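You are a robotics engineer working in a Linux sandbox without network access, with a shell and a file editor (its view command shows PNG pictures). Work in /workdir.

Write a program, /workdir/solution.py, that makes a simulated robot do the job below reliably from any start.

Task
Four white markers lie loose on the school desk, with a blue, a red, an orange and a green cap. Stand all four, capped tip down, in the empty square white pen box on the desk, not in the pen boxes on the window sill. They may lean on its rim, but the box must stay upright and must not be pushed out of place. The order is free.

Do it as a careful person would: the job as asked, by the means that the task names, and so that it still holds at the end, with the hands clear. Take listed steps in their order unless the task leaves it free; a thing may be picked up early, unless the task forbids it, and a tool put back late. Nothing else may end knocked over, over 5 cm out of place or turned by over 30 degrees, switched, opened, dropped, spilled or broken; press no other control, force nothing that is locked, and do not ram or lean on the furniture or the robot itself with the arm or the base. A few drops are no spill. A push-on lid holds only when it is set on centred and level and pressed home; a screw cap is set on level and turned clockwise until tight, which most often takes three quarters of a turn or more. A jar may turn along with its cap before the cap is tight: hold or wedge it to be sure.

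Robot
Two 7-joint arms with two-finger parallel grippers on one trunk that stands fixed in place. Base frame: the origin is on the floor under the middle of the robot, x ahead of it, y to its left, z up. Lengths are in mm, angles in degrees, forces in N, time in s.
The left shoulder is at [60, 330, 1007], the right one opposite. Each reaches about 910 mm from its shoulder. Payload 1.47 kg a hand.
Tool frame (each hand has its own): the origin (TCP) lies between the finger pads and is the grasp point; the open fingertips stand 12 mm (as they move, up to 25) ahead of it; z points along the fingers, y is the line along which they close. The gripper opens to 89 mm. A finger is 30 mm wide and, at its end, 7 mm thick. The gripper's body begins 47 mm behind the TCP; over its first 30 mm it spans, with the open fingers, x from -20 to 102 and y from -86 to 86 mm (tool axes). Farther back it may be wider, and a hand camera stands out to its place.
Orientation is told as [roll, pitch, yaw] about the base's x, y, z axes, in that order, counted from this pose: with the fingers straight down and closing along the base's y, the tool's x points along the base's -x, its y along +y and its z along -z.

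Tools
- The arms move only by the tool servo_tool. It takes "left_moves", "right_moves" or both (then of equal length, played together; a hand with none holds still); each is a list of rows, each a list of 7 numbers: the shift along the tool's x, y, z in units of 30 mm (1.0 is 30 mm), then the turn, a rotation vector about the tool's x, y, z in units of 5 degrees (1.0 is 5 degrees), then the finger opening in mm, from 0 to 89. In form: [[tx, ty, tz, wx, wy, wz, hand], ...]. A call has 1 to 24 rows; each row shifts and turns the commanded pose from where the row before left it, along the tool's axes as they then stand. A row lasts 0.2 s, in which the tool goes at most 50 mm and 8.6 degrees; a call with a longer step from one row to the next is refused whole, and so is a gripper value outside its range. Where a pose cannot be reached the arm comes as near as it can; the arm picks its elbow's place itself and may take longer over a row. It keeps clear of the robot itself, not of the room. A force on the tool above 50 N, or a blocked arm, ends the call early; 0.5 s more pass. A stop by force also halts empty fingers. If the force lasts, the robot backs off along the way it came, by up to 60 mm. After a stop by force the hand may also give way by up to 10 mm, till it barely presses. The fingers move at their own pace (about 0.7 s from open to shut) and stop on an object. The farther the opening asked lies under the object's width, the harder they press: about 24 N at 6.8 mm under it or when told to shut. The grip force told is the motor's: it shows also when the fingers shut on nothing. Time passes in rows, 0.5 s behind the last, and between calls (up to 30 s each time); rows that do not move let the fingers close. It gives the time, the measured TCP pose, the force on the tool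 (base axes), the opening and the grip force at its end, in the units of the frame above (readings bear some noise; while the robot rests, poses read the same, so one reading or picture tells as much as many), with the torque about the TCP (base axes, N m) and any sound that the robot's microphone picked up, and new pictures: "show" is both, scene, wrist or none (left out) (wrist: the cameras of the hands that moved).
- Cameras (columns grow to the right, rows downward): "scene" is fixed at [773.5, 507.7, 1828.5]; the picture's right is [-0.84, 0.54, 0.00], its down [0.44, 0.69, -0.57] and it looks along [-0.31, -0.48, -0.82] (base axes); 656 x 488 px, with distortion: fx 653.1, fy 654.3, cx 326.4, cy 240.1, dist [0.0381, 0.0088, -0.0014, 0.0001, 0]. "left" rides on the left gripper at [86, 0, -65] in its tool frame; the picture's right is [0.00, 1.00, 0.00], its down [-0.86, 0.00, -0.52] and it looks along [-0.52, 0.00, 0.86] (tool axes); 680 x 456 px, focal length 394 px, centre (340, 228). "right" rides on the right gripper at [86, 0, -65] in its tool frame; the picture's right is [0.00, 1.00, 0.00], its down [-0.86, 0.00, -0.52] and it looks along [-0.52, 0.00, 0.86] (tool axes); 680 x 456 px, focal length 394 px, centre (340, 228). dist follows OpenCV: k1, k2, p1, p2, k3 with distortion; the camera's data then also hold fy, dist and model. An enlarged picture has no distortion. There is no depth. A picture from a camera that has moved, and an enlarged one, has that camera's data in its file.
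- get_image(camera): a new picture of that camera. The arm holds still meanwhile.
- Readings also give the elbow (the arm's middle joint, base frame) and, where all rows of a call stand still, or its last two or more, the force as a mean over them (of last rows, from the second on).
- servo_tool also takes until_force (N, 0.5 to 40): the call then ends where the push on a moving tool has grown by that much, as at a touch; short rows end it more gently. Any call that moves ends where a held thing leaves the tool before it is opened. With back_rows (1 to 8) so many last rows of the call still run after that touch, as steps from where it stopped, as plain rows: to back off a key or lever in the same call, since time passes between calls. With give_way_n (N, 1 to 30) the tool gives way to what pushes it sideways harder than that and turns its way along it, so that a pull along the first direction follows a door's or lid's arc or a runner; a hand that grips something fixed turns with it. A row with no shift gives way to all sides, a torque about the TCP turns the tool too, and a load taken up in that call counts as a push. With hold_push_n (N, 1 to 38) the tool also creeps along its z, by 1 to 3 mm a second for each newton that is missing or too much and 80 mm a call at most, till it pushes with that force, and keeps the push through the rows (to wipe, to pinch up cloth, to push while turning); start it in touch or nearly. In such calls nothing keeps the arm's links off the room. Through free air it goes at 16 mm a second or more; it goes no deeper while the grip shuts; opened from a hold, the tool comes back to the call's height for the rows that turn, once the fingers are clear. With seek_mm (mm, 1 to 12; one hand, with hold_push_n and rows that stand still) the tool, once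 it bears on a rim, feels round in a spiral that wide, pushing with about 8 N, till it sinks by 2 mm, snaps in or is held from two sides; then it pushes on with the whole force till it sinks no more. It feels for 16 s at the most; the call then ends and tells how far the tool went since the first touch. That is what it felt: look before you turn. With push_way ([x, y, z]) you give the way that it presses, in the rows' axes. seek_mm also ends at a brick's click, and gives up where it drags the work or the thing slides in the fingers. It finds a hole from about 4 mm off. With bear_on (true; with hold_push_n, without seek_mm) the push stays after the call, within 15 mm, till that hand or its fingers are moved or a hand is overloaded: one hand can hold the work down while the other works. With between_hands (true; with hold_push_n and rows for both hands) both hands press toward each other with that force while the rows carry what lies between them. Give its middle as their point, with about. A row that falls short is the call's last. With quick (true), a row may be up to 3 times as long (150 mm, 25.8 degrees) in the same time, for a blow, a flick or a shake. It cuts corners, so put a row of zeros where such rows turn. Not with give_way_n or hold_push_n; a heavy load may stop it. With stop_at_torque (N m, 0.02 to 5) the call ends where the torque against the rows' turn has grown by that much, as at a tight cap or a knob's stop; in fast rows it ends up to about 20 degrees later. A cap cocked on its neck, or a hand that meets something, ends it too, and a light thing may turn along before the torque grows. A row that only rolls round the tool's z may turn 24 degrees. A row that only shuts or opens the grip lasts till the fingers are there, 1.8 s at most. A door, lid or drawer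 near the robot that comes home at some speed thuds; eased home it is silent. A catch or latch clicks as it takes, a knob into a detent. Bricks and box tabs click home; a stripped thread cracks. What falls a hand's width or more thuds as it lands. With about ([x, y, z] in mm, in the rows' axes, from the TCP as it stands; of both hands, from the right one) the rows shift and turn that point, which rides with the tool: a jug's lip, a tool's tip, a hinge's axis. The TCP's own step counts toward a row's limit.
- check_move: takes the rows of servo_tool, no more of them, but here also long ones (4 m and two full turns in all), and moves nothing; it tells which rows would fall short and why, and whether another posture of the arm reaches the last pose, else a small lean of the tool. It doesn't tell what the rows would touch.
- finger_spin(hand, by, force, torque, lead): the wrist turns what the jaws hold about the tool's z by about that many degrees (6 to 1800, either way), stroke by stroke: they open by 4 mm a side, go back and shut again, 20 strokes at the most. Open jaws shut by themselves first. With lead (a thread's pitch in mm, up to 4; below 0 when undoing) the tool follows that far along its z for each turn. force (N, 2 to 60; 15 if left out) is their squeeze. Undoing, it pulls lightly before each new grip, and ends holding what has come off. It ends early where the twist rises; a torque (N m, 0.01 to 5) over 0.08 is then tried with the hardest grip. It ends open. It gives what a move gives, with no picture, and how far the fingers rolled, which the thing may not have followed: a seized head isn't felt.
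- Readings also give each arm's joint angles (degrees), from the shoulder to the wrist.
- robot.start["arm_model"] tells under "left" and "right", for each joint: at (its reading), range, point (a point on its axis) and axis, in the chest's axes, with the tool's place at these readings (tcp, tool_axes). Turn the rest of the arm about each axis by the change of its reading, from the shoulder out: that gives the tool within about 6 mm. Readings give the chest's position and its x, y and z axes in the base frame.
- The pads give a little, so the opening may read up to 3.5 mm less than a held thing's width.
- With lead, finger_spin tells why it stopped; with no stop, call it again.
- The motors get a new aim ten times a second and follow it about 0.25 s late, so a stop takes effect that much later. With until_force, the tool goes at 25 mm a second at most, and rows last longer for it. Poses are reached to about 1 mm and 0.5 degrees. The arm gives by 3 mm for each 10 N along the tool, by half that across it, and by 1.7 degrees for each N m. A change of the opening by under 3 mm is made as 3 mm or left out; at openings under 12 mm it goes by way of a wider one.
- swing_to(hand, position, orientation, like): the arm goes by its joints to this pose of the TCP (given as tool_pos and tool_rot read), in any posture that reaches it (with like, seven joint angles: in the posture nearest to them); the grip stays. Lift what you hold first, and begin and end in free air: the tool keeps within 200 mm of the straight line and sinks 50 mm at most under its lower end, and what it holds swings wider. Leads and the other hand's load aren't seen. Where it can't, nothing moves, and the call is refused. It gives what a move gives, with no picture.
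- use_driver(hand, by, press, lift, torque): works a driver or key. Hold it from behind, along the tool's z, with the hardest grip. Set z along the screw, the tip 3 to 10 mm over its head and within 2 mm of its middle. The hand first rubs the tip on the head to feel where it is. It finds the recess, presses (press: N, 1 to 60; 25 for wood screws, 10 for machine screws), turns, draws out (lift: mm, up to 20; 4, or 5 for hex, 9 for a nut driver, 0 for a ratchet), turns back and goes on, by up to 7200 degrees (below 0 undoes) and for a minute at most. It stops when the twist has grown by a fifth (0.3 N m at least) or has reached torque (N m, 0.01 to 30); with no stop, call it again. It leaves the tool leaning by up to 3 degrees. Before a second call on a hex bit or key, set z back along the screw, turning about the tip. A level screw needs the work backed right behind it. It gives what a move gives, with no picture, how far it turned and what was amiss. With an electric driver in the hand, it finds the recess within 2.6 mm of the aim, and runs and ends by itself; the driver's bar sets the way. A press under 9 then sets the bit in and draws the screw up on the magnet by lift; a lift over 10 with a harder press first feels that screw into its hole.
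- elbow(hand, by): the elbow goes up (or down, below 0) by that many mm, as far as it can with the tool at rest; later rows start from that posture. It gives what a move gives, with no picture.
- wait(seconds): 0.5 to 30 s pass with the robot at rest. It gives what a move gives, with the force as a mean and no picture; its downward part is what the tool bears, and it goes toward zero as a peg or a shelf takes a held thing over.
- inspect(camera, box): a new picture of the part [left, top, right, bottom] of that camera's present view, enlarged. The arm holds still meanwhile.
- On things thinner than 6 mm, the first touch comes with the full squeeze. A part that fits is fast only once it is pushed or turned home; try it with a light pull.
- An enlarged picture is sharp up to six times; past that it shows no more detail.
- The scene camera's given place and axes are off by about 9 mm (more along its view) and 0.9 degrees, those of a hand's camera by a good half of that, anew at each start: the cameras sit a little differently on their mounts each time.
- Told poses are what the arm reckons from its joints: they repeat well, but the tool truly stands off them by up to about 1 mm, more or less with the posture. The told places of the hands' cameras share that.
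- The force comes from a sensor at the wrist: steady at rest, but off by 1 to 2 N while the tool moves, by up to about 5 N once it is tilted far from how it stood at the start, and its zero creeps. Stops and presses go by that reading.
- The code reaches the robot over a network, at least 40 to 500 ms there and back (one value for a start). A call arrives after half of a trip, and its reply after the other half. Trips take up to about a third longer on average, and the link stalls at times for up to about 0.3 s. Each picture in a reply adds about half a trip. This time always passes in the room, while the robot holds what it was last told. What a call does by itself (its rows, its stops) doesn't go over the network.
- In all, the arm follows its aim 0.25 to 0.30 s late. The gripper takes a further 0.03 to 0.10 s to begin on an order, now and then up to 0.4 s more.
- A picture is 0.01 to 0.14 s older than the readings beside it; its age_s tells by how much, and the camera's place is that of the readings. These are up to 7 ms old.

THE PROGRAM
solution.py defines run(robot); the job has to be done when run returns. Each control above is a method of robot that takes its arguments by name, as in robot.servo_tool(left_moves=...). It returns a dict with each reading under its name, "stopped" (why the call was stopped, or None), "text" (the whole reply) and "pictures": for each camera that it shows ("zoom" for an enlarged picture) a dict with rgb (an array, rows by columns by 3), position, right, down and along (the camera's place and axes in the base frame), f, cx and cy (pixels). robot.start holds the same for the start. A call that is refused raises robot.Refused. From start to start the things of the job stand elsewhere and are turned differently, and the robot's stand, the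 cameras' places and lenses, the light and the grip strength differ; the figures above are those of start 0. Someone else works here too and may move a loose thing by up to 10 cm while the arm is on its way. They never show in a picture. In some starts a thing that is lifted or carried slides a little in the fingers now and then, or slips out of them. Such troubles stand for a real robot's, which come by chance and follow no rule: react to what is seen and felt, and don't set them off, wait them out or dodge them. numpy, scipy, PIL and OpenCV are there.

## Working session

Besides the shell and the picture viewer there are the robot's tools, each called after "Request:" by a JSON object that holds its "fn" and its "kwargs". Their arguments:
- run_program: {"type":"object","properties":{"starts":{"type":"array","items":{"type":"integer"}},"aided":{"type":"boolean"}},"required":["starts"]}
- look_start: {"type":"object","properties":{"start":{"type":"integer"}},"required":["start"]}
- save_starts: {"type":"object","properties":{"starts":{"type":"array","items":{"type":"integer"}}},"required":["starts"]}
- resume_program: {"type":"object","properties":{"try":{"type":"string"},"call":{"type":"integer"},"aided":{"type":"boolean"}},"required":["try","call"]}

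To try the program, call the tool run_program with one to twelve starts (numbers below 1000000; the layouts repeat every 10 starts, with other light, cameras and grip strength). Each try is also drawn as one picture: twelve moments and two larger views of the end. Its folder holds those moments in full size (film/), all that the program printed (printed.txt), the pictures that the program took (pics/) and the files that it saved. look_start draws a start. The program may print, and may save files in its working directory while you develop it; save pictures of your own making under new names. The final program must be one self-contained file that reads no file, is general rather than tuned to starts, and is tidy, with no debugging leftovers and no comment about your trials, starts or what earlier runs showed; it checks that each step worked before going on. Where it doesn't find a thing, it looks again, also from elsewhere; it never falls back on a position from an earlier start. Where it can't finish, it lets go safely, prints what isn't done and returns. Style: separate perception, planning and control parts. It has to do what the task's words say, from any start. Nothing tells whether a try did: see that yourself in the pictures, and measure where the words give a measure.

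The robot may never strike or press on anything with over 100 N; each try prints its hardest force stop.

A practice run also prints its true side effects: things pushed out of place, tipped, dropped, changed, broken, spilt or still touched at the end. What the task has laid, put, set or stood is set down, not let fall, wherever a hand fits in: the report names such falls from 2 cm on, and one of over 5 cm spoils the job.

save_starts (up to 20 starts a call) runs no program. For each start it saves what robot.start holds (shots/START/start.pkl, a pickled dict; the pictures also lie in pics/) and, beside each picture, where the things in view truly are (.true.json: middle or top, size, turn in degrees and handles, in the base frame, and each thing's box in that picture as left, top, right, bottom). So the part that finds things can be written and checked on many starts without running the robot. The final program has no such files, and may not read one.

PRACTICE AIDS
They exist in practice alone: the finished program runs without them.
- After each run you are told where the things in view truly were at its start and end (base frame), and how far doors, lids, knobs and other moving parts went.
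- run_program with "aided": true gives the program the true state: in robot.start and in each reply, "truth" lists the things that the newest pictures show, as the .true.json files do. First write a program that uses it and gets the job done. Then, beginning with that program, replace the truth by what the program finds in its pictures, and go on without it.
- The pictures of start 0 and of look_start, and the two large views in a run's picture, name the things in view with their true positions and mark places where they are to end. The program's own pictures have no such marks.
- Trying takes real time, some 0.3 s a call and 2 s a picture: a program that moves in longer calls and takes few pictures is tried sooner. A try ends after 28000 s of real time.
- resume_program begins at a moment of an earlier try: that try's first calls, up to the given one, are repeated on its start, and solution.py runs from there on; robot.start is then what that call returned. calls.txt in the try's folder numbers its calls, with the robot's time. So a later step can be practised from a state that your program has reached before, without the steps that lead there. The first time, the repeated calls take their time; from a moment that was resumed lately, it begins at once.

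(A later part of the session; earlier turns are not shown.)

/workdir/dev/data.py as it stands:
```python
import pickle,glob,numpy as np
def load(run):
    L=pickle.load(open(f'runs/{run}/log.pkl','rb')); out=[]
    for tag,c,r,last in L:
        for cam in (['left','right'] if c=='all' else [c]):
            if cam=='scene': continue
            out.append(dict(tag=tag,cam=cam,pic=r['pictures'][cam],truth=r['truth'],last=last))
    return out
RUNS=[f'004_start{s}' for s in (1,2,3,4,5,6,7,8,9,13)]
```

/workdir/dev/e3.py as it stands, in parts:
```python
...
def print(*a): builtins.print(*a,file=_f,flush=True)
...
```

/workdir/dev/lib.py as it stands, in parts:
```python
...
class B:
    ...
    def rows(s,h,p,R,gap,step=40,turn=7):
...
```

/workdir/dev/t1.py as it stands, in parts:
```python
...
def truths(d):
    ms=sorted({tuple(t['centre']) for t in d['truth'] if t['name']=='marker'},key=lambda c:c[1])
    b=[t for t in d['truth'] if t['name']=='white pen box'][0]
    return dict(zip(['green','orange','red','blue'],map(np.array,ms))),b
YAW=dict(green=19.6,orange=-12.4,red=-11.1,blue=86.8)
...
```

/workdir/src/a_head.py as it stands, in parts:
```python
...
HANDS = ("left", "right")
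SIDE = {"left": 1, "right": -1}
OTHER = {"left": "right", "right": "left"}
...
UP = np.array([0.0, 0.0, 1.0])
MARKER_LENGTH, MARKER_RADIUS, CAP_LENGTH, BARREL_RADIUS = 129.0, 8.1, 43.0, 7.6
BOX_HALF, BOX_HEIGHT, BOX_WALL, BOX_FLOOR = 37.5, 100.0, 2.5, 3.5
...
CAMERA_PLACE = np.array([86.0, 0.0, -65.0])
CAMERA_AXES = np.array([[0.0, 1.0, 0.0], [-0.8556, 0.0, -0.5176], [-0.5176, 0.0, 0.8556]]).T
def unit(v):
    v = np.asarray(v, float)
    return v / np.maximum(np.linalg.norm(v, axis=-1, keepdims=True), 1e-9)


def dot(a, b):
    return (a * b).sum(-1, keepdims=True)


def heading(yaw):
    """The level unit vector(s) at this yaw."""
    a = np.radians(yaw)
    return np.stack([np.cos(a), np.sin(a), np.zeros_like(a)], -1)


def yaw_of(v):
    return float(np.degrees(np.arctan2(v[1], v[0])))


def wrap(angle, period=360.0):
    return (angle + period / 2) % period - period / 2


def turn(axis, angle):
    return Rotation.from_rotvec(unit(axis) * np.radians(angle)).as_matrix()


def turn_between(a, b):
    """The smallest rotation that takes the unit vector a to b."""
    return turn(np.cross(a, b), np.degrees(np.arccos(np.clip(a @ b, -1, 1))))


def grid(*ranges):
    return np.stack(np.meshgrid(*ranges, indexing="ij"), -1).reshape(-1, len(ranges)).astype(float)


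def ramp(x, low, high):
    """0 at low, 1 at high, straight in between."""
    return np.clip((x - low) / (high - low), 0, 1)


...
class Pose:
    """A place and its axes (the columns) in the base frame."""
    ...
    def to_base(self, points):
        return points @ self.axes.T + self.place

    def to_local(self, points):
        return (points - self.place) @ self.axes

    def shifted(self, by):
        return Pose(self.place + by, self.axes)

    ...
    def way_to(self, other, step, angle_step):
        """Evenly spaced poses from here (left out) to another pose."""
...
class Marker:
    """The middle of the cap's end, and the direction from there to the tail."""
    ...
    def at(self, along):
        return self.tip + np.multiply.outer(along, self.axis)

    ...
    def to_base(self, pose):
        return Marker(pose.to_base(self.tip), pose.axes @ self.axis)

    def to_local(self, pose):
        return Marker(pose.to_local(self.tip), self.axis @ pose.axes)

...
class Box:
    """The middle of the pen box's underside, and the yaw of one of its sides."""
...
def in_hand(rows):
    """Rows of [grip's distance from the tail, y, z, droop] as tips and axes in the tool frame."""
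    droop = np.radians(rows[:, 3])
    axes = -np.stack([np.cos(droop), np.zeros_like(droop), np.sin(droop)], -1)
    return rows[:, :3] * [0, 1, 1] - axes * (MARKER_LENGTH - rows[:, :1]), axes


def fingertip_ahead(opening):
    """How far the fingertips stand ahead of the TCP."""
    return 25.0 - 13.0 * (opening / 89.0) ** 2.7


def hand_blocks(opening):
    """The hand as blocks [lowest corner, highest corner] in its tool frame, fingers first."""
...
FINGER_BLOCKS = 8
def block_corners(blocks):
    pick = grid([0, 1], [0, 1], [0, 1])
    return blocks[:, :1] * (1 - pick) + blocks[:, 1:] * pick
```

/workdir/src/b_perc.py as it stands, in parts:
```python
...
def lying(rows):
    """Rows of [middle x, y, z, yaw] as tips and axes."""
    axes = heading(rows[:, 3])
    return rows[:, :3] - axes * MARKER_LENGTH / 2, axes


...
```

```bash
cd /workdir; cat >> src/b_perc.py <<'E'


def standing(rows):
    """Rows of [tip x, y, tail x, y] in the box's frame as tips and axes in that frame."""
    lean = (rows[:, 2:] - rows[:, :2]) / MARKER_LENGTH
    axes = np.c_[lean, np.sqrt(1 - dot(lean, lean))]
    return np.c_[rows[:, :2], np.full(len(rows), BOX_FLOOR + 1.5)], axes
E
cat > src/c_plan.py <<'E'


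# ======================================================================================
# Planning
# ======================================================================================

GRIP = 9.0                 # from the marker's tail to the middle of the pads
FINGER_GAP = 2.5           # left between the fingertips and the desk
PICK_OPENING, FREE_OPENING, WIDE_OPENING = 36.0, 26.0, 89.0
HOVER, NEAR = 150.0, 25.0  # heights over the grasp from which the marker is looked at
CARRY_HEIGHT = 148.0       # of the tip: over the box and the markers in it
ENOUGH, AMPLE = 5.0, 14.0  # an arm's reserve along a path, see ArmModel.follow

# Places in the box as [tip x, y, tail x, y]. The first two lean into the far corners and the
# next two along the side walls, which keeps the near side free for the fingers.
SLOTS = np.array([[5, 15, 28, 25], [5, -15, 28, -25], [-19, -13, 4, -26], [-19, 13, 4, 26],
                  [2, 0, 28, 0], [-20, 0, 4, 0]], float)


@dataclass
class Scene:
    """What is known of the desk. Standing markers are told in the box's frame."""
    desk: float
    box: Box
    lying: dict
    standing: list

    def obstacles(self, but=None):
        markers = [marker for colour, marker in self.lying.items() if colour != but]
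        markers += [marker.to_base(self.box.pose) for marker in self.standing]
        wall = grid([BOX_HALF - 1], np.linspace(1 - BOX_HALF, BOX_HALF - 1, 8), np.linspace(9, BOX_HEIGHT - 1, 10))
        balls = [np.c_[self.box.pose.to_base(wall @ turn(UP, yaw)), np.ones(len(wall))] for yaw in (0, 90, 180, 270)]
        stations = np.linspace(6, MARKER_LENGTH - 6, 16)
        balls += [np.c_[marker.at(stations), np.full(len(stations), MARKER_RADIUS)] for marker in markers]
        return Obstacles(np.concatenate(balls), self.desk)


def fill(path, step, angle_step):
    """The path with poses put in between, so that no step is longer than these."""
    return [path[0]] + [pose for a, b in zip(path, path[1:]) for pose in a.way_to(b, step, angle_step)]


class Obstacles:
    """The desk, and the things on it as balls [x, y, z, radius]."""

    def __init__(self, balls, desk):
        self.balls, self.desk = balls, desk

    def clearance(self, path, opening, held=()):
        """How near the hand and the markers supposed in it come to anything along a path."""
        blocks = hand_blocks(opening)
        body = block_corners(blocks[FINGER_BLOCKS:]).reshape(-1, 3)
        least = 50.0
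        for pose in fill(path, 12, 8):
            least = min(least, pose.to_base(body)[:, 2].min() - self.desk - 5)
            points = pose.to_local(self.balls[:, :3])
            outside = np.maximum(np.maximum(blocks[:, :1] - points, points - blocks[:, 1:]), 0)
            gaps = [np.sqrt((outside ** 2).sum(-1).min(0))]
            for marker in held:
                along = np.clip((points - marker.tip) @ marker.axis, 4, MARKER_LENGTH - 4)
                gaps.append(np.linalg.norm(points - marker.at(along), axis=1) - MARKER_RADIUS)
            least = min(least, (np.array(gaps) - self.balls[:, 3]).min())
        return least


class ArmModel:
    """One arm's kinematics, for many postures (rows of joint angles) at once."""

    def __init__(self, hand, model, chest):
        self.side, self.chest = SIDE[hand], chest
        self.at = np.array(model["at"])
        self.low, self.high = np.array(model["range"]).T
        self.points, self.axes = chest.to_base(np.array(model["point"])), unit(model["axis"]) @ chest.axes.T
        self.tool = Pose(chest.to_base(np.array(model["tcp"])), chest.axes @ np.array(model["tool_axes"]).T)
        self.seeds = np.random.default_rng(0).uniform([-170, -70, -130, 90, -120, 40, -150],
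                                                      [170, 70, 130, 110, 120, 120, 150], (60, 7))

    def ready(self, axes):
        """A pose high up and near the body, where the arm is free to change its posture."""
        return Pose(self.chest.to_base(np.array([400.0, 240.0 * self.side, 60.0])), axes)

    def forward(self, postures):
        """The tool's places and axes, and the joints' points and axes."""
        turns, shifts = np.tile(np.eye(3), (len(postures), 1, 1)), np.zeros((len(postures), 3))
        points, axes = [], []
        for point, axis, angles in zip(self.points, self.axes, (postures - self.at).T):
            points.append(turns @ point + shifts)
            axes.append(turns @ axis)
            turns = turns @ Rotation.from_rotvec(np.outer(angles, axis), degrees=True).as_matrix()
            shifts = points[-1] - turns @ point
        return turns @ self.tool.place + shifts, turns @ self.tool.axes, np.stack(points, 1), np.stack(axes, 1)

    def solve(self, postures, pose, rounds):
        """Take the tool toward a pose with the least joint motion. Gives postures, misses, joint points."""
        for left in range(rounds, -1, -1):
            places, turns, points, axes = self.forward(postures)
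            errors = np.c_[(pose.place - places) / 300,
                           Rotation.from_matrix(pose.axes @ turns.transpose(0, 2, 1)).as_rotvec()]
            if not left:
                return postures, 300 * np.linalg.norm(errors, axis=1), points
            effect = np.concatenate([np.cross(axes, places[:, None] - points) / 300, axes], -1)
            weights = np.linalg.solve(effect.transpose(0, 2, 1) @ effect + 1e-3 * np.eye(6), errors[..., None])
            change = np.degrees(effect @ weights)[..., 0]
            change *= np.minimum(1, 20 / (np.abs(change).max(1, keepdims=True) + 1e-9))
            postures = np.clip(postures + change, self.low, self.high)

    def postures(self, pose):
        """Various postures that reach a pose."""
        postures, misses, _ = self.solve(self.seeds, pose, 25)
        return postures[misses < 1]

    def follow(self, postures, path):
        """The postures at a path's end, and each one's least reserve on the way.

        The reserve, roughly in degrees, runs out at a joint's limit, out of reach, where the
        joints would have to race, and where the elbow or wrist comes low or crosses the body.
        """
        reserves = np.full(len(postures), 30.0)
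        for pose in fill(path, 40, 10)[1:]:
            if not (reserves > 0).any():
                break
            before = postures
            postures, misses, points = self.solve(postures, pose, 3)
            elbow, wrist = self.chest.to_local(points[:, 3]), points[:, 5]
            reserves = np.min([reserves, np.minimum(postures - self.low, self.high - postures).min(1),
                               30 - 15 * misses, 40 - np.abs(postures - before).max(1),
                               elbow[:, 2] / 4, (elbow[:, 1] * self.side - 150) / 4,
                               (wrist[:, 2] - pose.place[2] + 50) / 2], axis=0)
        return postures, reserves

    def best_start(self, path):
        """The best posture at the ready pose from which to follow a path, and its reserve."""
        ready = self.ready(path[0].axes)
        postures = self.postures(ready)
        reserves = self.follow(postures, [ready, *path])[1]
        return (postures[reserves.argmax()], reserves.max()) if len(postures) else (None, 0.0)


# ---- Poses to look from ----

def camera_pose(eye, target, down):
    """The tool pose that puts the hand's camera at `eye`, looking at `target`."""
    along = unit(target - eye)
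    right = unit(np.cross(down, along))
    axes = np.column_stack([right, np.cross(along, right), along]) @ CAMERA_AXES.T
    return Pose(eye - axes @ CAMERA_PLACE, axes)


def survey_poses(model, wider):
    """Views of the space ahead of the robot; the wider ones take in its sides and far end."""
    side, middle = model.side, model.chest.to_base(np.array([620.0, 0.0, -290.0]))
    if wider:
        return [camera_pose(middle + [-200, 270 * side, 400], middle + [-40, 270 * side, 0], heading(0)),
                camera_pose(middle + [-120, 120 * side, 400], middle + [200, 100 * side, 0], heading(0))]
    return [camera_pose(middle + [-170, 110 * side, 400], middle, heading(0)),
            camera_pose(middle + [-70, 30 * side, 380], middle, heading(65 * side))]


def watching_pose(model, box, other_path=()):
    """A pose from which a hand sees the box from its own side, clear of the other hand's path."""
    def clearance(pose):
        corners = pose.to_base(block_corners(hand_blocks(WIDE_OPENING)).reshape(-1, 3))
        balls = np.c_[corners, np.zeros(len(corners))]
        return Obstacles(balls, box.foot[2] - 100).clearance(other_path, PICK_OPENING) if other_path else 50.0

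    poses = [camera_pose(box.foot + heading(bearing * model.side) * distance + UP * height, box.foot + UP * 120,
                         heading(down * model.side))
             for distance, height in ((265, 290), (340, 320)) for bearing in (120, 105, 135) for down in (20, 50)]
    for pose in sorted(poses, key=lambda pose: -min(clearance(pose), 45.0)):
        if model.best_start([pose])[1] > ENOUGH:
            return pose
    return None


# ---- Grasping, carrying and inserting ----

def tool_for(held, marker, toward):
    """The tool pose that puts the held marker onto `marker`, the fingers pointing about `toward`."""
    def frame(axis, ahead):
        ahead = unit(ahead - axis * (ahead @ axis))
        return np.column_stack([ahead, np.cross(axis, ahead), axis])

    axes = frame(marker.axis, toward) @ frame(held.axis, np.cross([0, 1, 0], held.axis)).T
    return Pose(marker.tip - axes @ held.tip, axes)


def grasp_of(grip, pitch):
    """How a lying marker sits in a hand that is pitched so and reaches just short of the desk."""
    reach = (MARKER_RADIUS - FINGER_GAP - 15 * abs(np.sin(np.radians(pitch)))) / np.cos(np.radians(pitch))
    tips, axes = in_hand(np.array([[grip, 0, fingertip_ahead(2 * MARKER_RADIUS) - reach, pitch]]))
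    return Marker(tips[0], axes[0])


def descent(held, marker):
    """Poses from which the whole marker is seen, just over it, and around it."""
    grasp = tool_for(held, marker, -UP)
    back = marker.middle - grasp.place
    return [grasp.shifted(UP * HOVER + back * [1, 1, 0]), grasp.shifted(UP * NEAR), grasp]


def carry_way(held, start, goal, height, pivot, spans, long_way):
    """From one tool pose to another: up, then tilting and spinning with the tip at a height, then on.

    The point of the marker at `pivot` goes straight. The spans tell during which part of the way
    the marker tilts and spins.
    """
    change = goal.axes @ start.axes.T
    tilt = turn_between(change.T @ UP, UP)
    spin = yaw_of((change @ tilt.T)[:, 0])
    spin -= np.copysign(360, spin) * long_way
    tilt, point = Rotation.from_matrix(tilt).as_rotvec(), held.at(pivot)
    way = []
    for t in np.linspace(0, 1, int(np.hypot(spin, np.degrees(np.linalg.norm(tilt))) / 6) + 2):
        axes = (turn(UP, spin * ramp(t, *spans[1]))
                @ Rotation.from_rotvec(tilt * ramp(t, *spans[0])).as_matrix() @ start.axes)
        place = (1 - t) * start.to_base(point) + t * goal.to_base(point) - axes @ point
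        way.append(Pose(np.r_[place[:2], height - (axes @ held.tip)[2]], axes))
    return way + [goal]


TOGETHER, TILT_FIRST, SPIN_FIRST = ((0, 1), (0, 1)), ((0, 0.7), (0.3, 1)), ((0.3, 1), (0, 0.7))


@dataclass
class Insertion:
    """Tool poses that stand a held marker in the box, and the marker as it will stand there."""
    over: Pose
    entered: Pose
    leaning: Pose
    seated: Pose
    marker: Marker

    @property
    def path(self):
        return [self.over, self.entered, self.leaning, self.seated]


def insertion(box, held, slot, bearing):
    """The marker enters upright near the middle, and leans toward its slot on the way down."""
    tips, axes = standing(slot[None])
    marker = Marker(tips[0], axes[0])

    def tool(tip, axis):
        return tool_for(held, Marker(np.array(tip), axis).to_base(box.pose), heading(bearing))

    return Insertion(tool([*0.6 * slot[:2], CARRY_HEIGHT], UP), tool([*0.6 * slot[:2], 72], UP),
                     tool(marker.tip + 16 * UP, marker.axis), tool(marker.tip, marker.axis), marker)


def retreat(pose):
    """Back off a released marker along the fingers, then up."""
    back = -pose.axes[:, 2]
    return [pose.shifted(30 * back + 8 * UP), pose.shifted(60 * back + 110 * UP)]


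def insertions(scene, hand, held, but, refused=()):
    """Slots and bearings of the hand that may be used, the roomiest slot first."""
    obstacles = scene.obstacles(but)
    easy = np.clip(scene.box.yaw * SIDE[hand], -45, 10) * SIDE[hand]
    options = []
    for index, slot in enumerate(SLOTS):
        for bearing in easy - SIDE[hand] * np.array([0, 15, -15, 30]):
            way = insertion(scene.box, held, slot, bearing)
            room = obstacles.clearance([*way.path[:3], way.seated.shifted(7 * UP)], FREE_OPENING, [held])
            if index not in refused:
                options.append((min(room, 0.5), index, bearing))
    return [option[1:] for option in sorted(options, key=lambda option: -option[0])]


def plan_upright(scene, hand, model, postures, colour, start, held):
    """The way from the grasp to over the box, low while it can be, and the reserves of the postures."""
    obstacles, marker = scene.obstacles(colour), held.to_base(start)
    pads = held.at(MARKER_LENGTH - GRIP)
    drooped = turn([0, 1, 0], -35)
    drooped = Marker(pads + drooped @ (held.tip - pads), drooped @ held.axis)
    options = insertions(scene, hand, held, colour)
    options = [option for option in options if option[0] == options[0][0]][:3]
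    for height, long_way, (slot, bearing), spans in itertools.product(
            (25, 45, CARRY_HEIGHT), (False, True), options, (TILT_FIRST, TOGETHER, SPIN_FIRST)):
        into = insertion(scene.box, held, SLOTS[slot], bearing)
        for spot, pivot in ((110, 0), (110, 110), (85, 0), (85, 85), (60, 0), (60, 60), (35, 35)):
            tip = np.r_[marker.at(spot)[:2], scene.desk + CARRY_HEIGHT]
            way = carry_way(held, start, tool_for(held, Marker(tip, UP), heading(bearing)),
                            scene.desk + height, pivot, spans, long_way)
            if (obstacles.clearance(way[:3], 2 * MARKER_RADIUS, [held]) > 1
                    and obstacles.clearance(way[2:], 2 * MARKER_RADIUS, [held, drooped]) > 4):
                reserves = model.follow(postures, [start, *way, *into.path, *retreat(into.seated)])[1]
                if reserves.max() > ENOUGH:
                    return way + [into.over], bearing, reserves
                break
    return None


@dataclass
class Pick:
    """How to fetch a marker: with which hand and grasp, and from which posture at the ready pose."""
    colour: str
    hand: str
    held: Marker
    posture: np.ndarray
    path: list


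def plan_pick(scene, models, colour):
    marker, obstacles = scene.lying[colour], scene.obstacles(colour)
    hands = sorted(HANDS, key=lambda hand: -SIDE[hand] * (marker.middle - scene.box.foot)[1])
    for (grip, pitch), hand in itertools.product(((GRIP, 0), (GRIP + 4, 0), (GRIP + 4, -8)), hands):
        held, model = grasp_of(grip, pitch), models[hand]
        down = descent(held, marker)
        if obstacles.clearance(down, PICK_OPENING) < 3:
            continue
        ready = model.ready(down[0].axes)
        starts = model.postures(ready)
        ends, reserves = model.follow(starts, [ready, *down])
        good = reserves > ENOUGH
        carry = good.any() and plan_upright(scene, hand, model, ends[good], colour, down[-1], held)
        if carry:
            way, _, later = carry
            return Pick(colour, hand, held, starts[good][np.minimum(reserves[good], later).argmax()], down + way)
    return None
E
cat src/a_head.py src/b_perc.py src/c_plan.py > dev/P.py
cat > dev/t6.py <<'E'
import sys; sys.path.insert(0,'dev')
from t1 import *
import json,pickle
np.set_printoptions(linewidth=200,suppress=True)
def world(n):
    d=pickle.load(open(f'shots/{n}/start.pkl','rb'))
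    chest=Pose(np.array(d['chest position']),np.array(d['chest axes']).T)
    models={h:ArmModel(h,d['arm_model'][h],chest) for h in HANDS}
    tr=[]
    for f in glob.glob(f'shots/{n}/pics/*.true.json'):
        j=json.load(open(f)); tr+=j if isinstance(j,list) else j['things']
    T,b=truths({'truth':tr})
    return d,models,Scene(720.,Box(np.array([*b['centre'][:2],720.]),wrap(b['yaw'],90)),{c:Marker(T[c]-heading(YAW[c])*64.5,heading(YAW[c])) for c in T},[])
if __name__=='__main__':
  for n in range(10):
    d,models,S=world(n); print(n,S.box)
    print('  survey',[round(models[h].best_start(survey_poses(models[h],w))[1]) for h in HANDS for w in (0,1)])
    for k,c in enumerate(sorted(S.lying,key=lambda c:np.linalg.norm(S.lying[c].middle-S.box.foot))):
        t0=time.time(); p=plan_pick(S,models,c); t=time.time()-t0
        if p is None: print('  ',c,None,round(t,1))
        else:
            m=models[p.hand]; t0=time.time(); w=watching_pose(models[OTHER[p.hand]],S.box,p.path)
            op=insertions(S,p.hand,p.held,c)[0]
            print('  ',c,p.hand,p.posture.round(),'res',m.follow(p.posture[None],[m.ready(p.path[0].axes),*p.path])[1].round(),'h',round(p.held.to_base(p.path[5]).tip[2]-720),'spot',round(np.linalg.norm((p.held.to_base(p.path[-2]).tip-S.lying[c].tip)[:2])),'slot',op[0],round(op[1]),round(yaw_of(p.path[-1].axes[:,2])),'w',(w.to_base(CAMERA_PLACE)-S.box.foot).round(),'t',round(t,1),round(time.time()-t0,1))
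        del S.lying[c]; S.standing.append(Marker(*[a[0] for a in standing(np.array([[[4.5,15.5,33,30],[4.5,-15.5,33,-30],[-17,-14,16,-30],[-17,14,16,30]][k]]))]))
E
python3 dev/t6.py
```

```text
0 Box(foot=array([628.,  -8., 720.]), yaw=1.0)
  survey [30, 30, 30, 30]
   red left [ -87.   51.  130.  121.  -37.   96. -139.] res [20.] h 25 spot 60 slot 0 1 1 w [-132. -229.  290.] t 0.3 0.3
   blue left [-79.  59. 129. 120. -43. 102. -35.] res [18.] h 25 spot 110 slot 1 1 1 w [-132. -229.  290.] t 0.2 0.3
   orange right [ -93.   52.  136.  127.  -41.   91. -114.] res [20.] h 25 spot 110 slot 2 1 1 w [-132.  229.  290.] t 0.2 0.3
   green right [ -87.   52.  130.  121.  -37.   96. -147.] res [21.] h 25 spot 110 slot 3 1 -14 w [-132.  229.  290.] t 0.5 0.3
1 Box(foot=array([745.,   2., 720.]), yaw=-6.0)
  survey [30, 30, 30, 30]
   blue left [-84.  54. 130. 121. -39.  98. -39.] res [17.] h 25 spot 110 slot 0 -6 -6 w [-132. -229.  290.] t 0.2 0.3
   red left [ -88.   51.  130.  121.  -36.   96. -139.] res [23.] h 25 spot 110 slot 1 -6 -6 w [-132. -229.  290.] t 0.2 0.3
   orange right [ -89.   49.  131.  122.  -35.   94. -117.] res [27.] h 25 spot 110 slot 2 -6 -6 w [-132.  229.  290.] t 0.2 0.3
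   green right [ -87.   52.  130.  121.  -37.   96. -147.] res [11.] h 25 spot 110 slot 3 -6 -6 w [-132.  229.  290.] t 0.2 0.3
2 Box(foot=array([773., -22., 720.]), yaw=-2.0)
  survey [30, 30, 30, 30]
   blue left [-79.  59. 129. 120. -43. 102. -35.] res [19.] h 25 spot 110 slot 0 -2 -2 w [-132. -229.  290.] t 0.2 0.3
   red left [ -88.   51.  130.  121.  -36.   96. -139.] res [23.] h 25 spot 110 slot 1 -2 -2 w [-132. -229.  290.] t 0.2 0.3
   orange right [ -89.   49.  131.  122.  -35.   94. -117.] res [28.] h 25 spot 110 slot 2 -2 -2 w [-132.  229.  290.] t 0.2 0.3
   green right [ -87.   52.  130.  121.  -37.   96. -147.] res [10.] h 25 spot 110 slot 3 -2 -2 w [-132.  229.  290.] t 0.3 0.3
3 Box(foot=array([723.,  50., 720.]), yaw=-43.0)
  survey [30, 30, 30, 30]
   blue left [-11. -27.  20. 124.   9.  81. -87.] res [30.] h 25 spot 110 slot 0 -43 -43 w [-132. -229.  290.] t 1.0 0.4
   red left [ -88.   51.  130.  121.  -36.   96. -139.] res [13.] h 25 spot 35 slot 1 -43 -58 w [-132. -229.  290.] t 1.9 0.4
   orange right [ -74.   64.  130.  120.  -46.  107. -105.] res [15.] h 25 spot 110 slot 2 -10 -10 w [-132.  229.  290.] t 0.2 0.3
   green right [ -87.   52.  130.  121.  -37.   96. -147.] res [5.] h 25 spot 110 slot 3 -10 -10 w [-132.  229.  290.] t 0.2 0.3
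4 Box(foot=array([714.,  15., 720.]), yaw=-43.0)
  survey [30, 30, 30, 30]
   orange right [ -89.   49.  131.  122.  -35.   94. -117.] res [16.] h 25 spot 110 slot 0 -10 -10 w [-132.  229.  290.] t 0.2 0.3
   red right [ -73.   64.  130.  120.  -46.  107. -107.] res [12.] h 25 spot 85 slot 1 -10 -10 w [-132.  229.  290.] t 6.7 0.3
   blue left [-24. -29.  29. 124.  14.  82. -92.] res [29.] h 25 spot 110 slot 2 -43 -43 w [-132. -229.  290.] t 0.9 0.3
   green right [ -87.   52.  130.  121.  -37.   96. -147.] res [5.] h 25 spot 110 slot 3 -10 -10 w [-132.  229.  290.] t 0.2 0.3
5 Box(foot=array([741.,  -4., 720.]), yaw=40.0)
  survey [30, 30, 30, 30]
   red left [ -88.   51.  130.  121.  -36.   96. -139.] res [14.] h 25 spot 60 slot 0 10 10 w [-132. -229.  290.] t 0.3 0.3
   blue left [-79.  59. 129. 120. -43. 102. -35.] res [14.] h 25 spot 110 slot 1 10 10 w [-132. -229.  290.] t 0.2 0.3
   orange right [ -14.  -27.   22.  124.   10.   81. -163.] res [16.] h 25 spot 85 slot 2 40 40 w [-132.  229.  290.] t 1.2 0.4
   green right [  86.  -45.  -48.  122.  -32.   92. -153.] res [8.] h 25 spot 110 slot 3 40 55 w [-132.  229.  290.] t 1.0 0.4
6 Box(foot=array([759.,  90., 720.]), yaw=29.0)
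  survey [30, 30, 30, 30]
   red left [ -87.   51.  130.  121.  -37.   96. -139.] res [20.] h 25 spot 85 slot 0 10 10 w [-132. -229.  290.] t 0.2 0.3
   blue left [-86.  52. 130. 121. -37.  96. -41.] res [23.] h 25 spot 110 slot 1 10 10 w [-132. -229.  290.] t 0.2 0.3
   orange right [ -89.   49.  131.  122.  -35.   94. -117.] res [13.] h 25 spot 110 slot 2 29 14 w [-132.  229.  290.] t 0.5 0.3
   green right [ -87.   52.  130.  121.  -37.   96. -147.] res [5.] h 148 spot 110 slot 3 29 14 w [-132.  229.  290.] t 2.4 0.3
7 Box(foot=array([704.,  23., 720.]), yaw=1.0)
  survey [30, 30, 30, 30]
   red left [ -87.   51.  130.  121.  -37.   96. -139.] res [22.] h 25 spot 85 slot 0 1 1 w [-132. -229.  290.] t 0.2 0.3
   orange right [ -89.   49.  131.  122.  -35.   94. -117.] res [19.] h 25 spot 85 slot 1 1 1 w [-132.  229.  290.] t 0.2 0.3
   blue left [-87.  52. 130. 121. -37.  96. -41.] res [21.] h 25 spot 110 slot 2 1 1 w [-132. -229.  290.] t 0.2 0.3
   green right [ -87.   52.  130.  121.  -37.   96. -147.] res [10.] h 25 spot 110 slot 3 1 1 w [-132.  229.  290.] t 0.2 0.3
8 Box(foot=array([630.,  21., 720.]), yaw=-6.0)
  survey [30, 30, 30, 30]
   orange left [ -87.   51.  130.  121.  -37.   96. -141.] res [23.] h 25 spot 60 slot 0 -6 -6 w [-132. -229.  290.] t 0.2 0.3
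   red left [ -88.   51.  130.  121.  -36.   96. -139.] res [12.] h 25 spot 110 slot 1 -6 -6 w [-132. -229.  290.] t 0.2 0.3
   green right [ -87.   52.  130.  121.  -37.   96. -147.] res [19.] h 25 spot 110 slot 2 -6 -6 w [-132.  229.  290.] t 0.2 0.3
   blue left [-21. -29.  28. 124.  13.  82. -91.] res [7.] h 25 spot 110 slot 3 -6 -6 w [-132. -229.  290.] t 0.2 0.3
9 Box(foot=array([730.,  30., 720.]), yaw=1.0)
  survey [30, 30, 30, 30]
   orange left [ -87.   51.  130.  121.  -37.   96. -141.] res [18.] h 25 spot 60 slot 0 1 1 w [-132. -229.  290.] t 0.3 0.2
   red left [ -88.   51.  130.  121.  -36.   96. -139.] res [12.] h 25 spot 110 slot 1 1 1 w [-132. -229.  290.] t 0.2 0.2
   green right [ -87.   52.  130.  121.  -37.   96. -147.] res [16.] h 25 spot 110 slot 2 1 1 w [-132.  229.  290.] t 0.2 0.2
   blue left [-24. -29.  30. 124.  14.  82. -92.] res [15.] h 25 spot 110 slot 3 1 1 w [-132. -229.  290.] t 0.2 0.3
```

```bash
cd /workdir; cat > dev/t7.py <<'E'
import sys; sys.path.insert(0,'dev')
from t6 import *
def trace(m,q,path):
    R=[];Q=[]
    for pose in fill(path,40,10)[1:]:
        b=q; q,mi,pts=m.solve(q,pose,3); e=m.chest.to_local(pts[:,3]); w=pts[:,5]
        R.append(np.c_[np.minimum(q-m.low,m.high-q),30-15*mi,40-np.abs(q-b).max(1),e[:,2]/4,(e[:,1]*m.side-150)/4,(w[:,2]-pose.place[2]+50)/2]); Q.append(q)
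    return np.array(R),np.array(Q)
N='j1 j2 j3 j4 j5 j6 j7 miss race elbz elby wrist'.split()
if __name__=='__main__':
  for n,c,k in [(3,'green',3),(6,'green',3),(8,'blue',3),(2,'red',1)]:
    d,models,S=world(n); p=plan_pick(S,models,c); m=models[p.hand]
    b=yaw_of(p.path[-1].axes[:,2]); into=insertion(S.box,p.held,SLOTS[k],b)
    rd=m.ready(p.path[0].axes); q=m.postures(rd); q=q[np.argsort(q[:,2])][::3]
    R,Q=trace(m,q,[rd,*p.path[:-1],*into.path,*retreat(into.seated)]); print(n,c,p.hand)
    for i in range(len(q)):
        r=R[:,i].min(0); o=np.argsort(r)[:2]
        print('  ',q[i].round(),m.forward(q[i:i+1])[2][0,3].round(),[(N[j],round(r[j]),int(R[:,i,j].argmin())) for j in o],len(R),Q[-5,i].round())
E
python3 dev/t7.py | cut -c1-190
```

```text
3 green right
   [  46.  105. -163.  111.   71.  163.   92.] [ 276. -127.  979.] [('miss', -803, 43), ('elbz', -39, 23)] 48 [ 50.  93. -20.  17. 113. -54. 107.]
   [  92.   76. -133.  118.   54.  118.  119.] [  90.  -53. 1112.] [('miss', -802, 43), ('elbz', -39, 23)] 48 [ 50.  93. -20.  17. 113. -54. 107.]
   [ 106.  -63.  -50.  120.  -46.  106. -138.] [ 165. -557. 1168.] [('miss', -953, 43), ('elbz', -2, 43)] 48 [ 175.  -89. -105.   83. -165.   89.  -74.]
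   [ 116.  -74.  -48.  118.  -52.  116. -131.] [ 213. -558. 1122.] [('miss', -1245, 23), ('elbz', -2, 43)] 48 [ 175.  -89. -105.   83. -165.   89.  -75.]
   [ 133.  -90.  -39.  116.  -62.  135. -119.] [ 285. -520. 1048.] [('miss', -2412, 23), ('elbz', -34, 20)] 48 [ 175.  -90. -104.   83. -166.   89.  -75.]
   [  51.  -29.  -28.  124.  -13.   82. -172.] [  16. -425. 1286.] [('miss', -5772, 47), ('elby', -22, 36)] 48 [  52.   84.   -9.   36.   93.  -52. -175.]
   [ 175. -107.   -7.  109.  -71.  173.  -94.] [ 355. -350.  971.] [('miss', -2412, 23), ('elbz', -34, 20)] 48 [ 175.  -90. -104.   83. -166.   89.  -75.]
   [-130. -104.   20.  112.   70.  160.   95.] [ 264. -114.  983.] [('miss', -799, 43), ('elbz', -37, 23)] 48 [-129.  -93.  159.   17.  114.  -54.  107.]
   [-91. -78.  46. 118.  55. 121. 118.] [ 101.  -51. 1101.] [('miss', -799, 43), ('elbz', -36, 23)] 48 [-129.  -93.  159.   17.  114.  -54.  107.]
   [ -70.   68.  130.  119.  -49.  110. -135.] [ 187. -560. 1148.] [('miss', -929, 23), ('j5', 0, 22)] 48 [   2.   84.   70.   82. -159.   87.  -71.]
   [ -42.   94.  144.  115.  -64.  140. -116.] [ 301. -503. 1031.] [('miss', -2514, 23), ('elbz', -36, 20)] 48 [   1.   86.   72.   82. -161.   88.  -72.]
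   [-11. 106. 168. 111. -71. 168. -98.] [ 352. -377.  974.] [('miss', -2514, 23), ('elbz', -36, 20)] 48 [   1.   86.   72.   82. -161.   88.  -72.]
6 green right
   [  46.  105. -163.  111.   71.  163.   92.] [ 276. -127.  979.] [('miss', -734, 21), ('elbz', -34, 28)] 48 [ 74. 105. -84.  53. 148.  -9. 123.]
   [  92.   76. -133.  118.   54.  118.  119.] [  90.  -53. 1112.] [('miss', -101, 28), ('elbz', -31, 29)] 48 [ 74. 105. -84.  52. 152.  -9. 119.]
   [ 106.  -63.  -50.  120.  -46.  106. -138.] [ 165. -557. 1168.] [('miss', -332, 43), ('j1', 0, 42)] 48 [ 175.  -80. -116.   84. -170.   61.  -75.]
   [ 116.  -74.  -48.  118.  -52.  116. -131.] [ 213. -558. 1122.] [('miss', -491, 28), ('j1', 0, 42)] 48 [ 175.  -81. -115.   84. -171.   61.  -77.]
   [ 133.  -90.  -39.  116.  -62.  135. -119.] [ 286. -520. 1048.] [('miss', -1036, 28), ('elbz', -25, 27)] 48 [ 175.  -83. -114.   84. -172.   62.  -78.]
   [  51.  -29.  -28.  124.  -13.   82. -172.] [  16. -425. 1286.] [('miss', -700, 6), ('elby', -24, 45)] 48 [  71.   90.  -55.   71.   57.  -25. -171.]
   [ 175. -107.   -7.  109.  -71.  173.  -94.] [ 355. -350.  971.] [('miss', -1121, 28), ('elbz', -31, 27)] 48 [ 175.  -83. -113.   84. -172.   62.  -78.]
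   [-130. -104.   20.  112.   70.  160.   95.] [ 264. -114.  984.] [('miss', -620, 21), ('elbz', -32, 28)] 48 [-106. -105.   96.   52.  150.   -9.  121.]
   [-91. -78.  46. 118.  55. 121. 118.] [ 101.  -51. 1101.] [('elbz', -32, 28), ('miss', -30, 28)] 48 [-106. -105.   96.   52.  150.   -9.  121.]
   [ -70.   68.  130.  119.  -49.  110. -135.] [ 187. -560. 1147.] [('miss', -283, 28), ('j5', 0, 27)] 48 [  -4.   80.   64.   84. -170.   61.  -75.]
   [ -42.   94.  144.  115.  -64.  140. -116.] [ 301. -503. 1031.] [('miss', -1147, 28), ('elbz', -33, 27)] 48 [  -5.   83.   67.   84. -172.   62.  -78.]
   [-11. 106. 168. 111. -71. 168. -98.] [ 352. -377.  974.] [('miss', -1154, 28), ('elbz', -33, 27)] 48 [  -5.   83.   67.   84. -172.   62.  -78.]
8 blue left
   [ 170.   27. -160.  124.    9.   81.  -87.] [ -23.  297. 1291.] [('miss', -368, 21), ('j1', 0, 13)] 53 [ 170.  -40. -134.  128. -155.   70.  -28.]
   [103. -61. -51. 120. -44. 104. -33.] [ 155.  554. 1178.] [('j5', 0, 33), ('j1', 1, 26)] 53 [ 167.  -42. -132.  128. -156.   71.  -30.]
   [ 94. -52. -50. 121. -37.  96. -41.] [ 114.  537. 1214.] [('miss', -301, 26), ('j1', 0, 24)] 53 [ 170.  -40. -134.  128. -155.   71.  -29.]
   [112. -70. -49. 119. -50. 112. -27.] [ 196.  560. 1139.] [('miss', -230, 33), ('j5', 0, 33)] 53 [ 162.  -46. -126.  129. -159.   74.  -35.]
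   [116. -74. -48. 118. -53. 116. -24.] [ 214.  558. 1121.] [('miss', -347, 33), ('elbz', -2, 10)] 53 [ 161.  -47. -125.  129. -159.   74.  -36.]
   [140. -95. -34. 115. -65. 142.  -8.] [ 307.  495. 1025.] [('miss', -807, 33), ('elbz', -29, 10)] 53 [  83.   43.  -49.  122. -142.   41.   16.]
   [ 50. -29. -27. 124. -13.  82. -66.] [  14.  421. 1287.] [('elby', -29, 48), ('elbz', -5, 45)] 53 [ 104.   82.  -73.  114. -156.   18.   67.]
   [ 159. -104.  -20.  112.  -70.  160.    2.] [344. 417. 984.] [('miss', -809, 33), ('elbz', -29, 10)] 53 [  83.   43.  -49.  122. -142.   41.   16.]
   [ 173. -107.   -8.  110.  -71.  172.   11.] [354. 356. 971.] [('miss', -1034, 6), ('elbz', -29, 10)] 53 [  83.   43.  -49.  122. -142.   41.   16.]
   [-21. -29.  28. 124.  13.  82. -91.] [ -25.  272. 1286.] [('j5', 7, 35), ('j4', 18, 35)] 53 [  25.   29.   11.  126. -148.   60.  -12.]
   [ -54.  -44.   47.  122.   31.   91. -109.] [ -12.  163. 1243.] [('miss', -436, 33), ('elbz', -38, 32)] 53 [ -78. -107.   99.  130.   -4.  -39.  -63.]
   [-84.  54. 130. 121. -39.  98. -39.] [ 121.  541. 1208.] [('j5', 2, 33), ('j4', 18, 35)] 53 [  -6.   38.   42.  128. -154.   69.  -26.]
   [-64.  74. 132. 118. -52. 116. -24.] [ 213.  558. 1122.] [('miss', -338, 33), ('elbz', -1, 10)] 53 [ -19.   47.   55.  129. -159.   74.  -36.]
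   [-51.  86. 138. 116. -60. 130. -15.] [ 270.  533. 1064.] [('miss', -719, 33), ('elbz', -24, 10)] 53 [ -97.  -44.  130.  122. -142.   40.   17.]
2 red left
   [  44.  106. -165.  111.   71.  165.   99.] [283. 135. 976.] [('miss', -6453, 48), ('wrist', -65, 48)] 49 [ 46.  94. -21.  22.  98. -37. 113.]
   [  91.   77. -133.  118.   54.  119.  127.] [  94.   52. 1108.] [('miss', -6453, 48), ('wrist', -65, 48)] 49 [ 46.  94. -21.  22.  98. -37. 113.]
   [  98.  -56.  -50.  121.  -40.   99. -135.] [ 130.  545. 1200.] [('miss', -873, 43), ('j1', 0, 13)] 49 [ 175.  -76. -122.   78. -159.   64.  -69.]
   [ 114.  -73.  -48.  118.  -52.  114. -123.] [ 207.  559. 1128.] [('miss', -386, 44), ('j1', 0, 43)] 49 [ 175.  -79. -118.   78. -162.   65.  -72.]
   [ 130.  -87.  -41.  116.  -60.  131. -112.] [ 274.  530. 1060.] [('miss', -508, 25), ('elbz', -9, 13)] 49 [ 174.  -84. -112.   78. -167.   66.  -77.]
   [  50.  -29.  -27.  124.  -13.   82. -164.] [  14.  421. 1287.] [('miss', -771, 48), ('elby', -29, 30)] 49 [  72.  110.  -89.   68.   76.    2. -152.]
   [ 173. -107.   -9.  110.  -72.  171.  -87.] [354. 359. 972.] [('miss', -901, 25), ('elbz', -31, 21)] 49 [ 174.  -84. -112.   78. -167.   66.  -77.]
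   [  22.  -25.   -6.  124.   -3.   80. -174.] [  -8.  364. 1295.] [('elby', -29, 36), ('elbz', -27, 30)] 49 [  73.   99.  -80.   78.   14.   -8. -104.]
   [-45. -38.  43. 123.  25.  87. 159.] [ -21.  198. 1261.] [('miss', -535, 43), ('elbz', -34, 26)] 49 [-126.  -93.  132.   33.  122.  -29.  117.]
   [-76. -64.  50. 120.  46. 106. 137.] [  39.   80. 1168.] [('miss', -6132, 48), ('wrist', -62, 48)] 49 [-134.  -94.  158.   22.   99.  -38.  112.]
   [ -88.   51.  130.  121.  -36.   96. -139.] [ 109.  533. 1219.] [('elbz', 23, 44), ('elby', 23, 44)] 49 [  12.   64.   34.   75. -144.   55.  -56.]
   [ -44.   92.  143.  115.  -63.  137. -109.] [ 294.  511. 1039.] [('miss', -676, 25), ('elbz', -13, 13)] 49 [  -6.   84.   68.   78. -167.   66.  -77.]
   [-15. 106. 164. 111. -71. 164. -93.] [349. 395. 978.] [('miss', -941, 24), ('elbz', -33, 21)] 49 [  -6.   84.   68.   78. -167.   66.  -77.]
```

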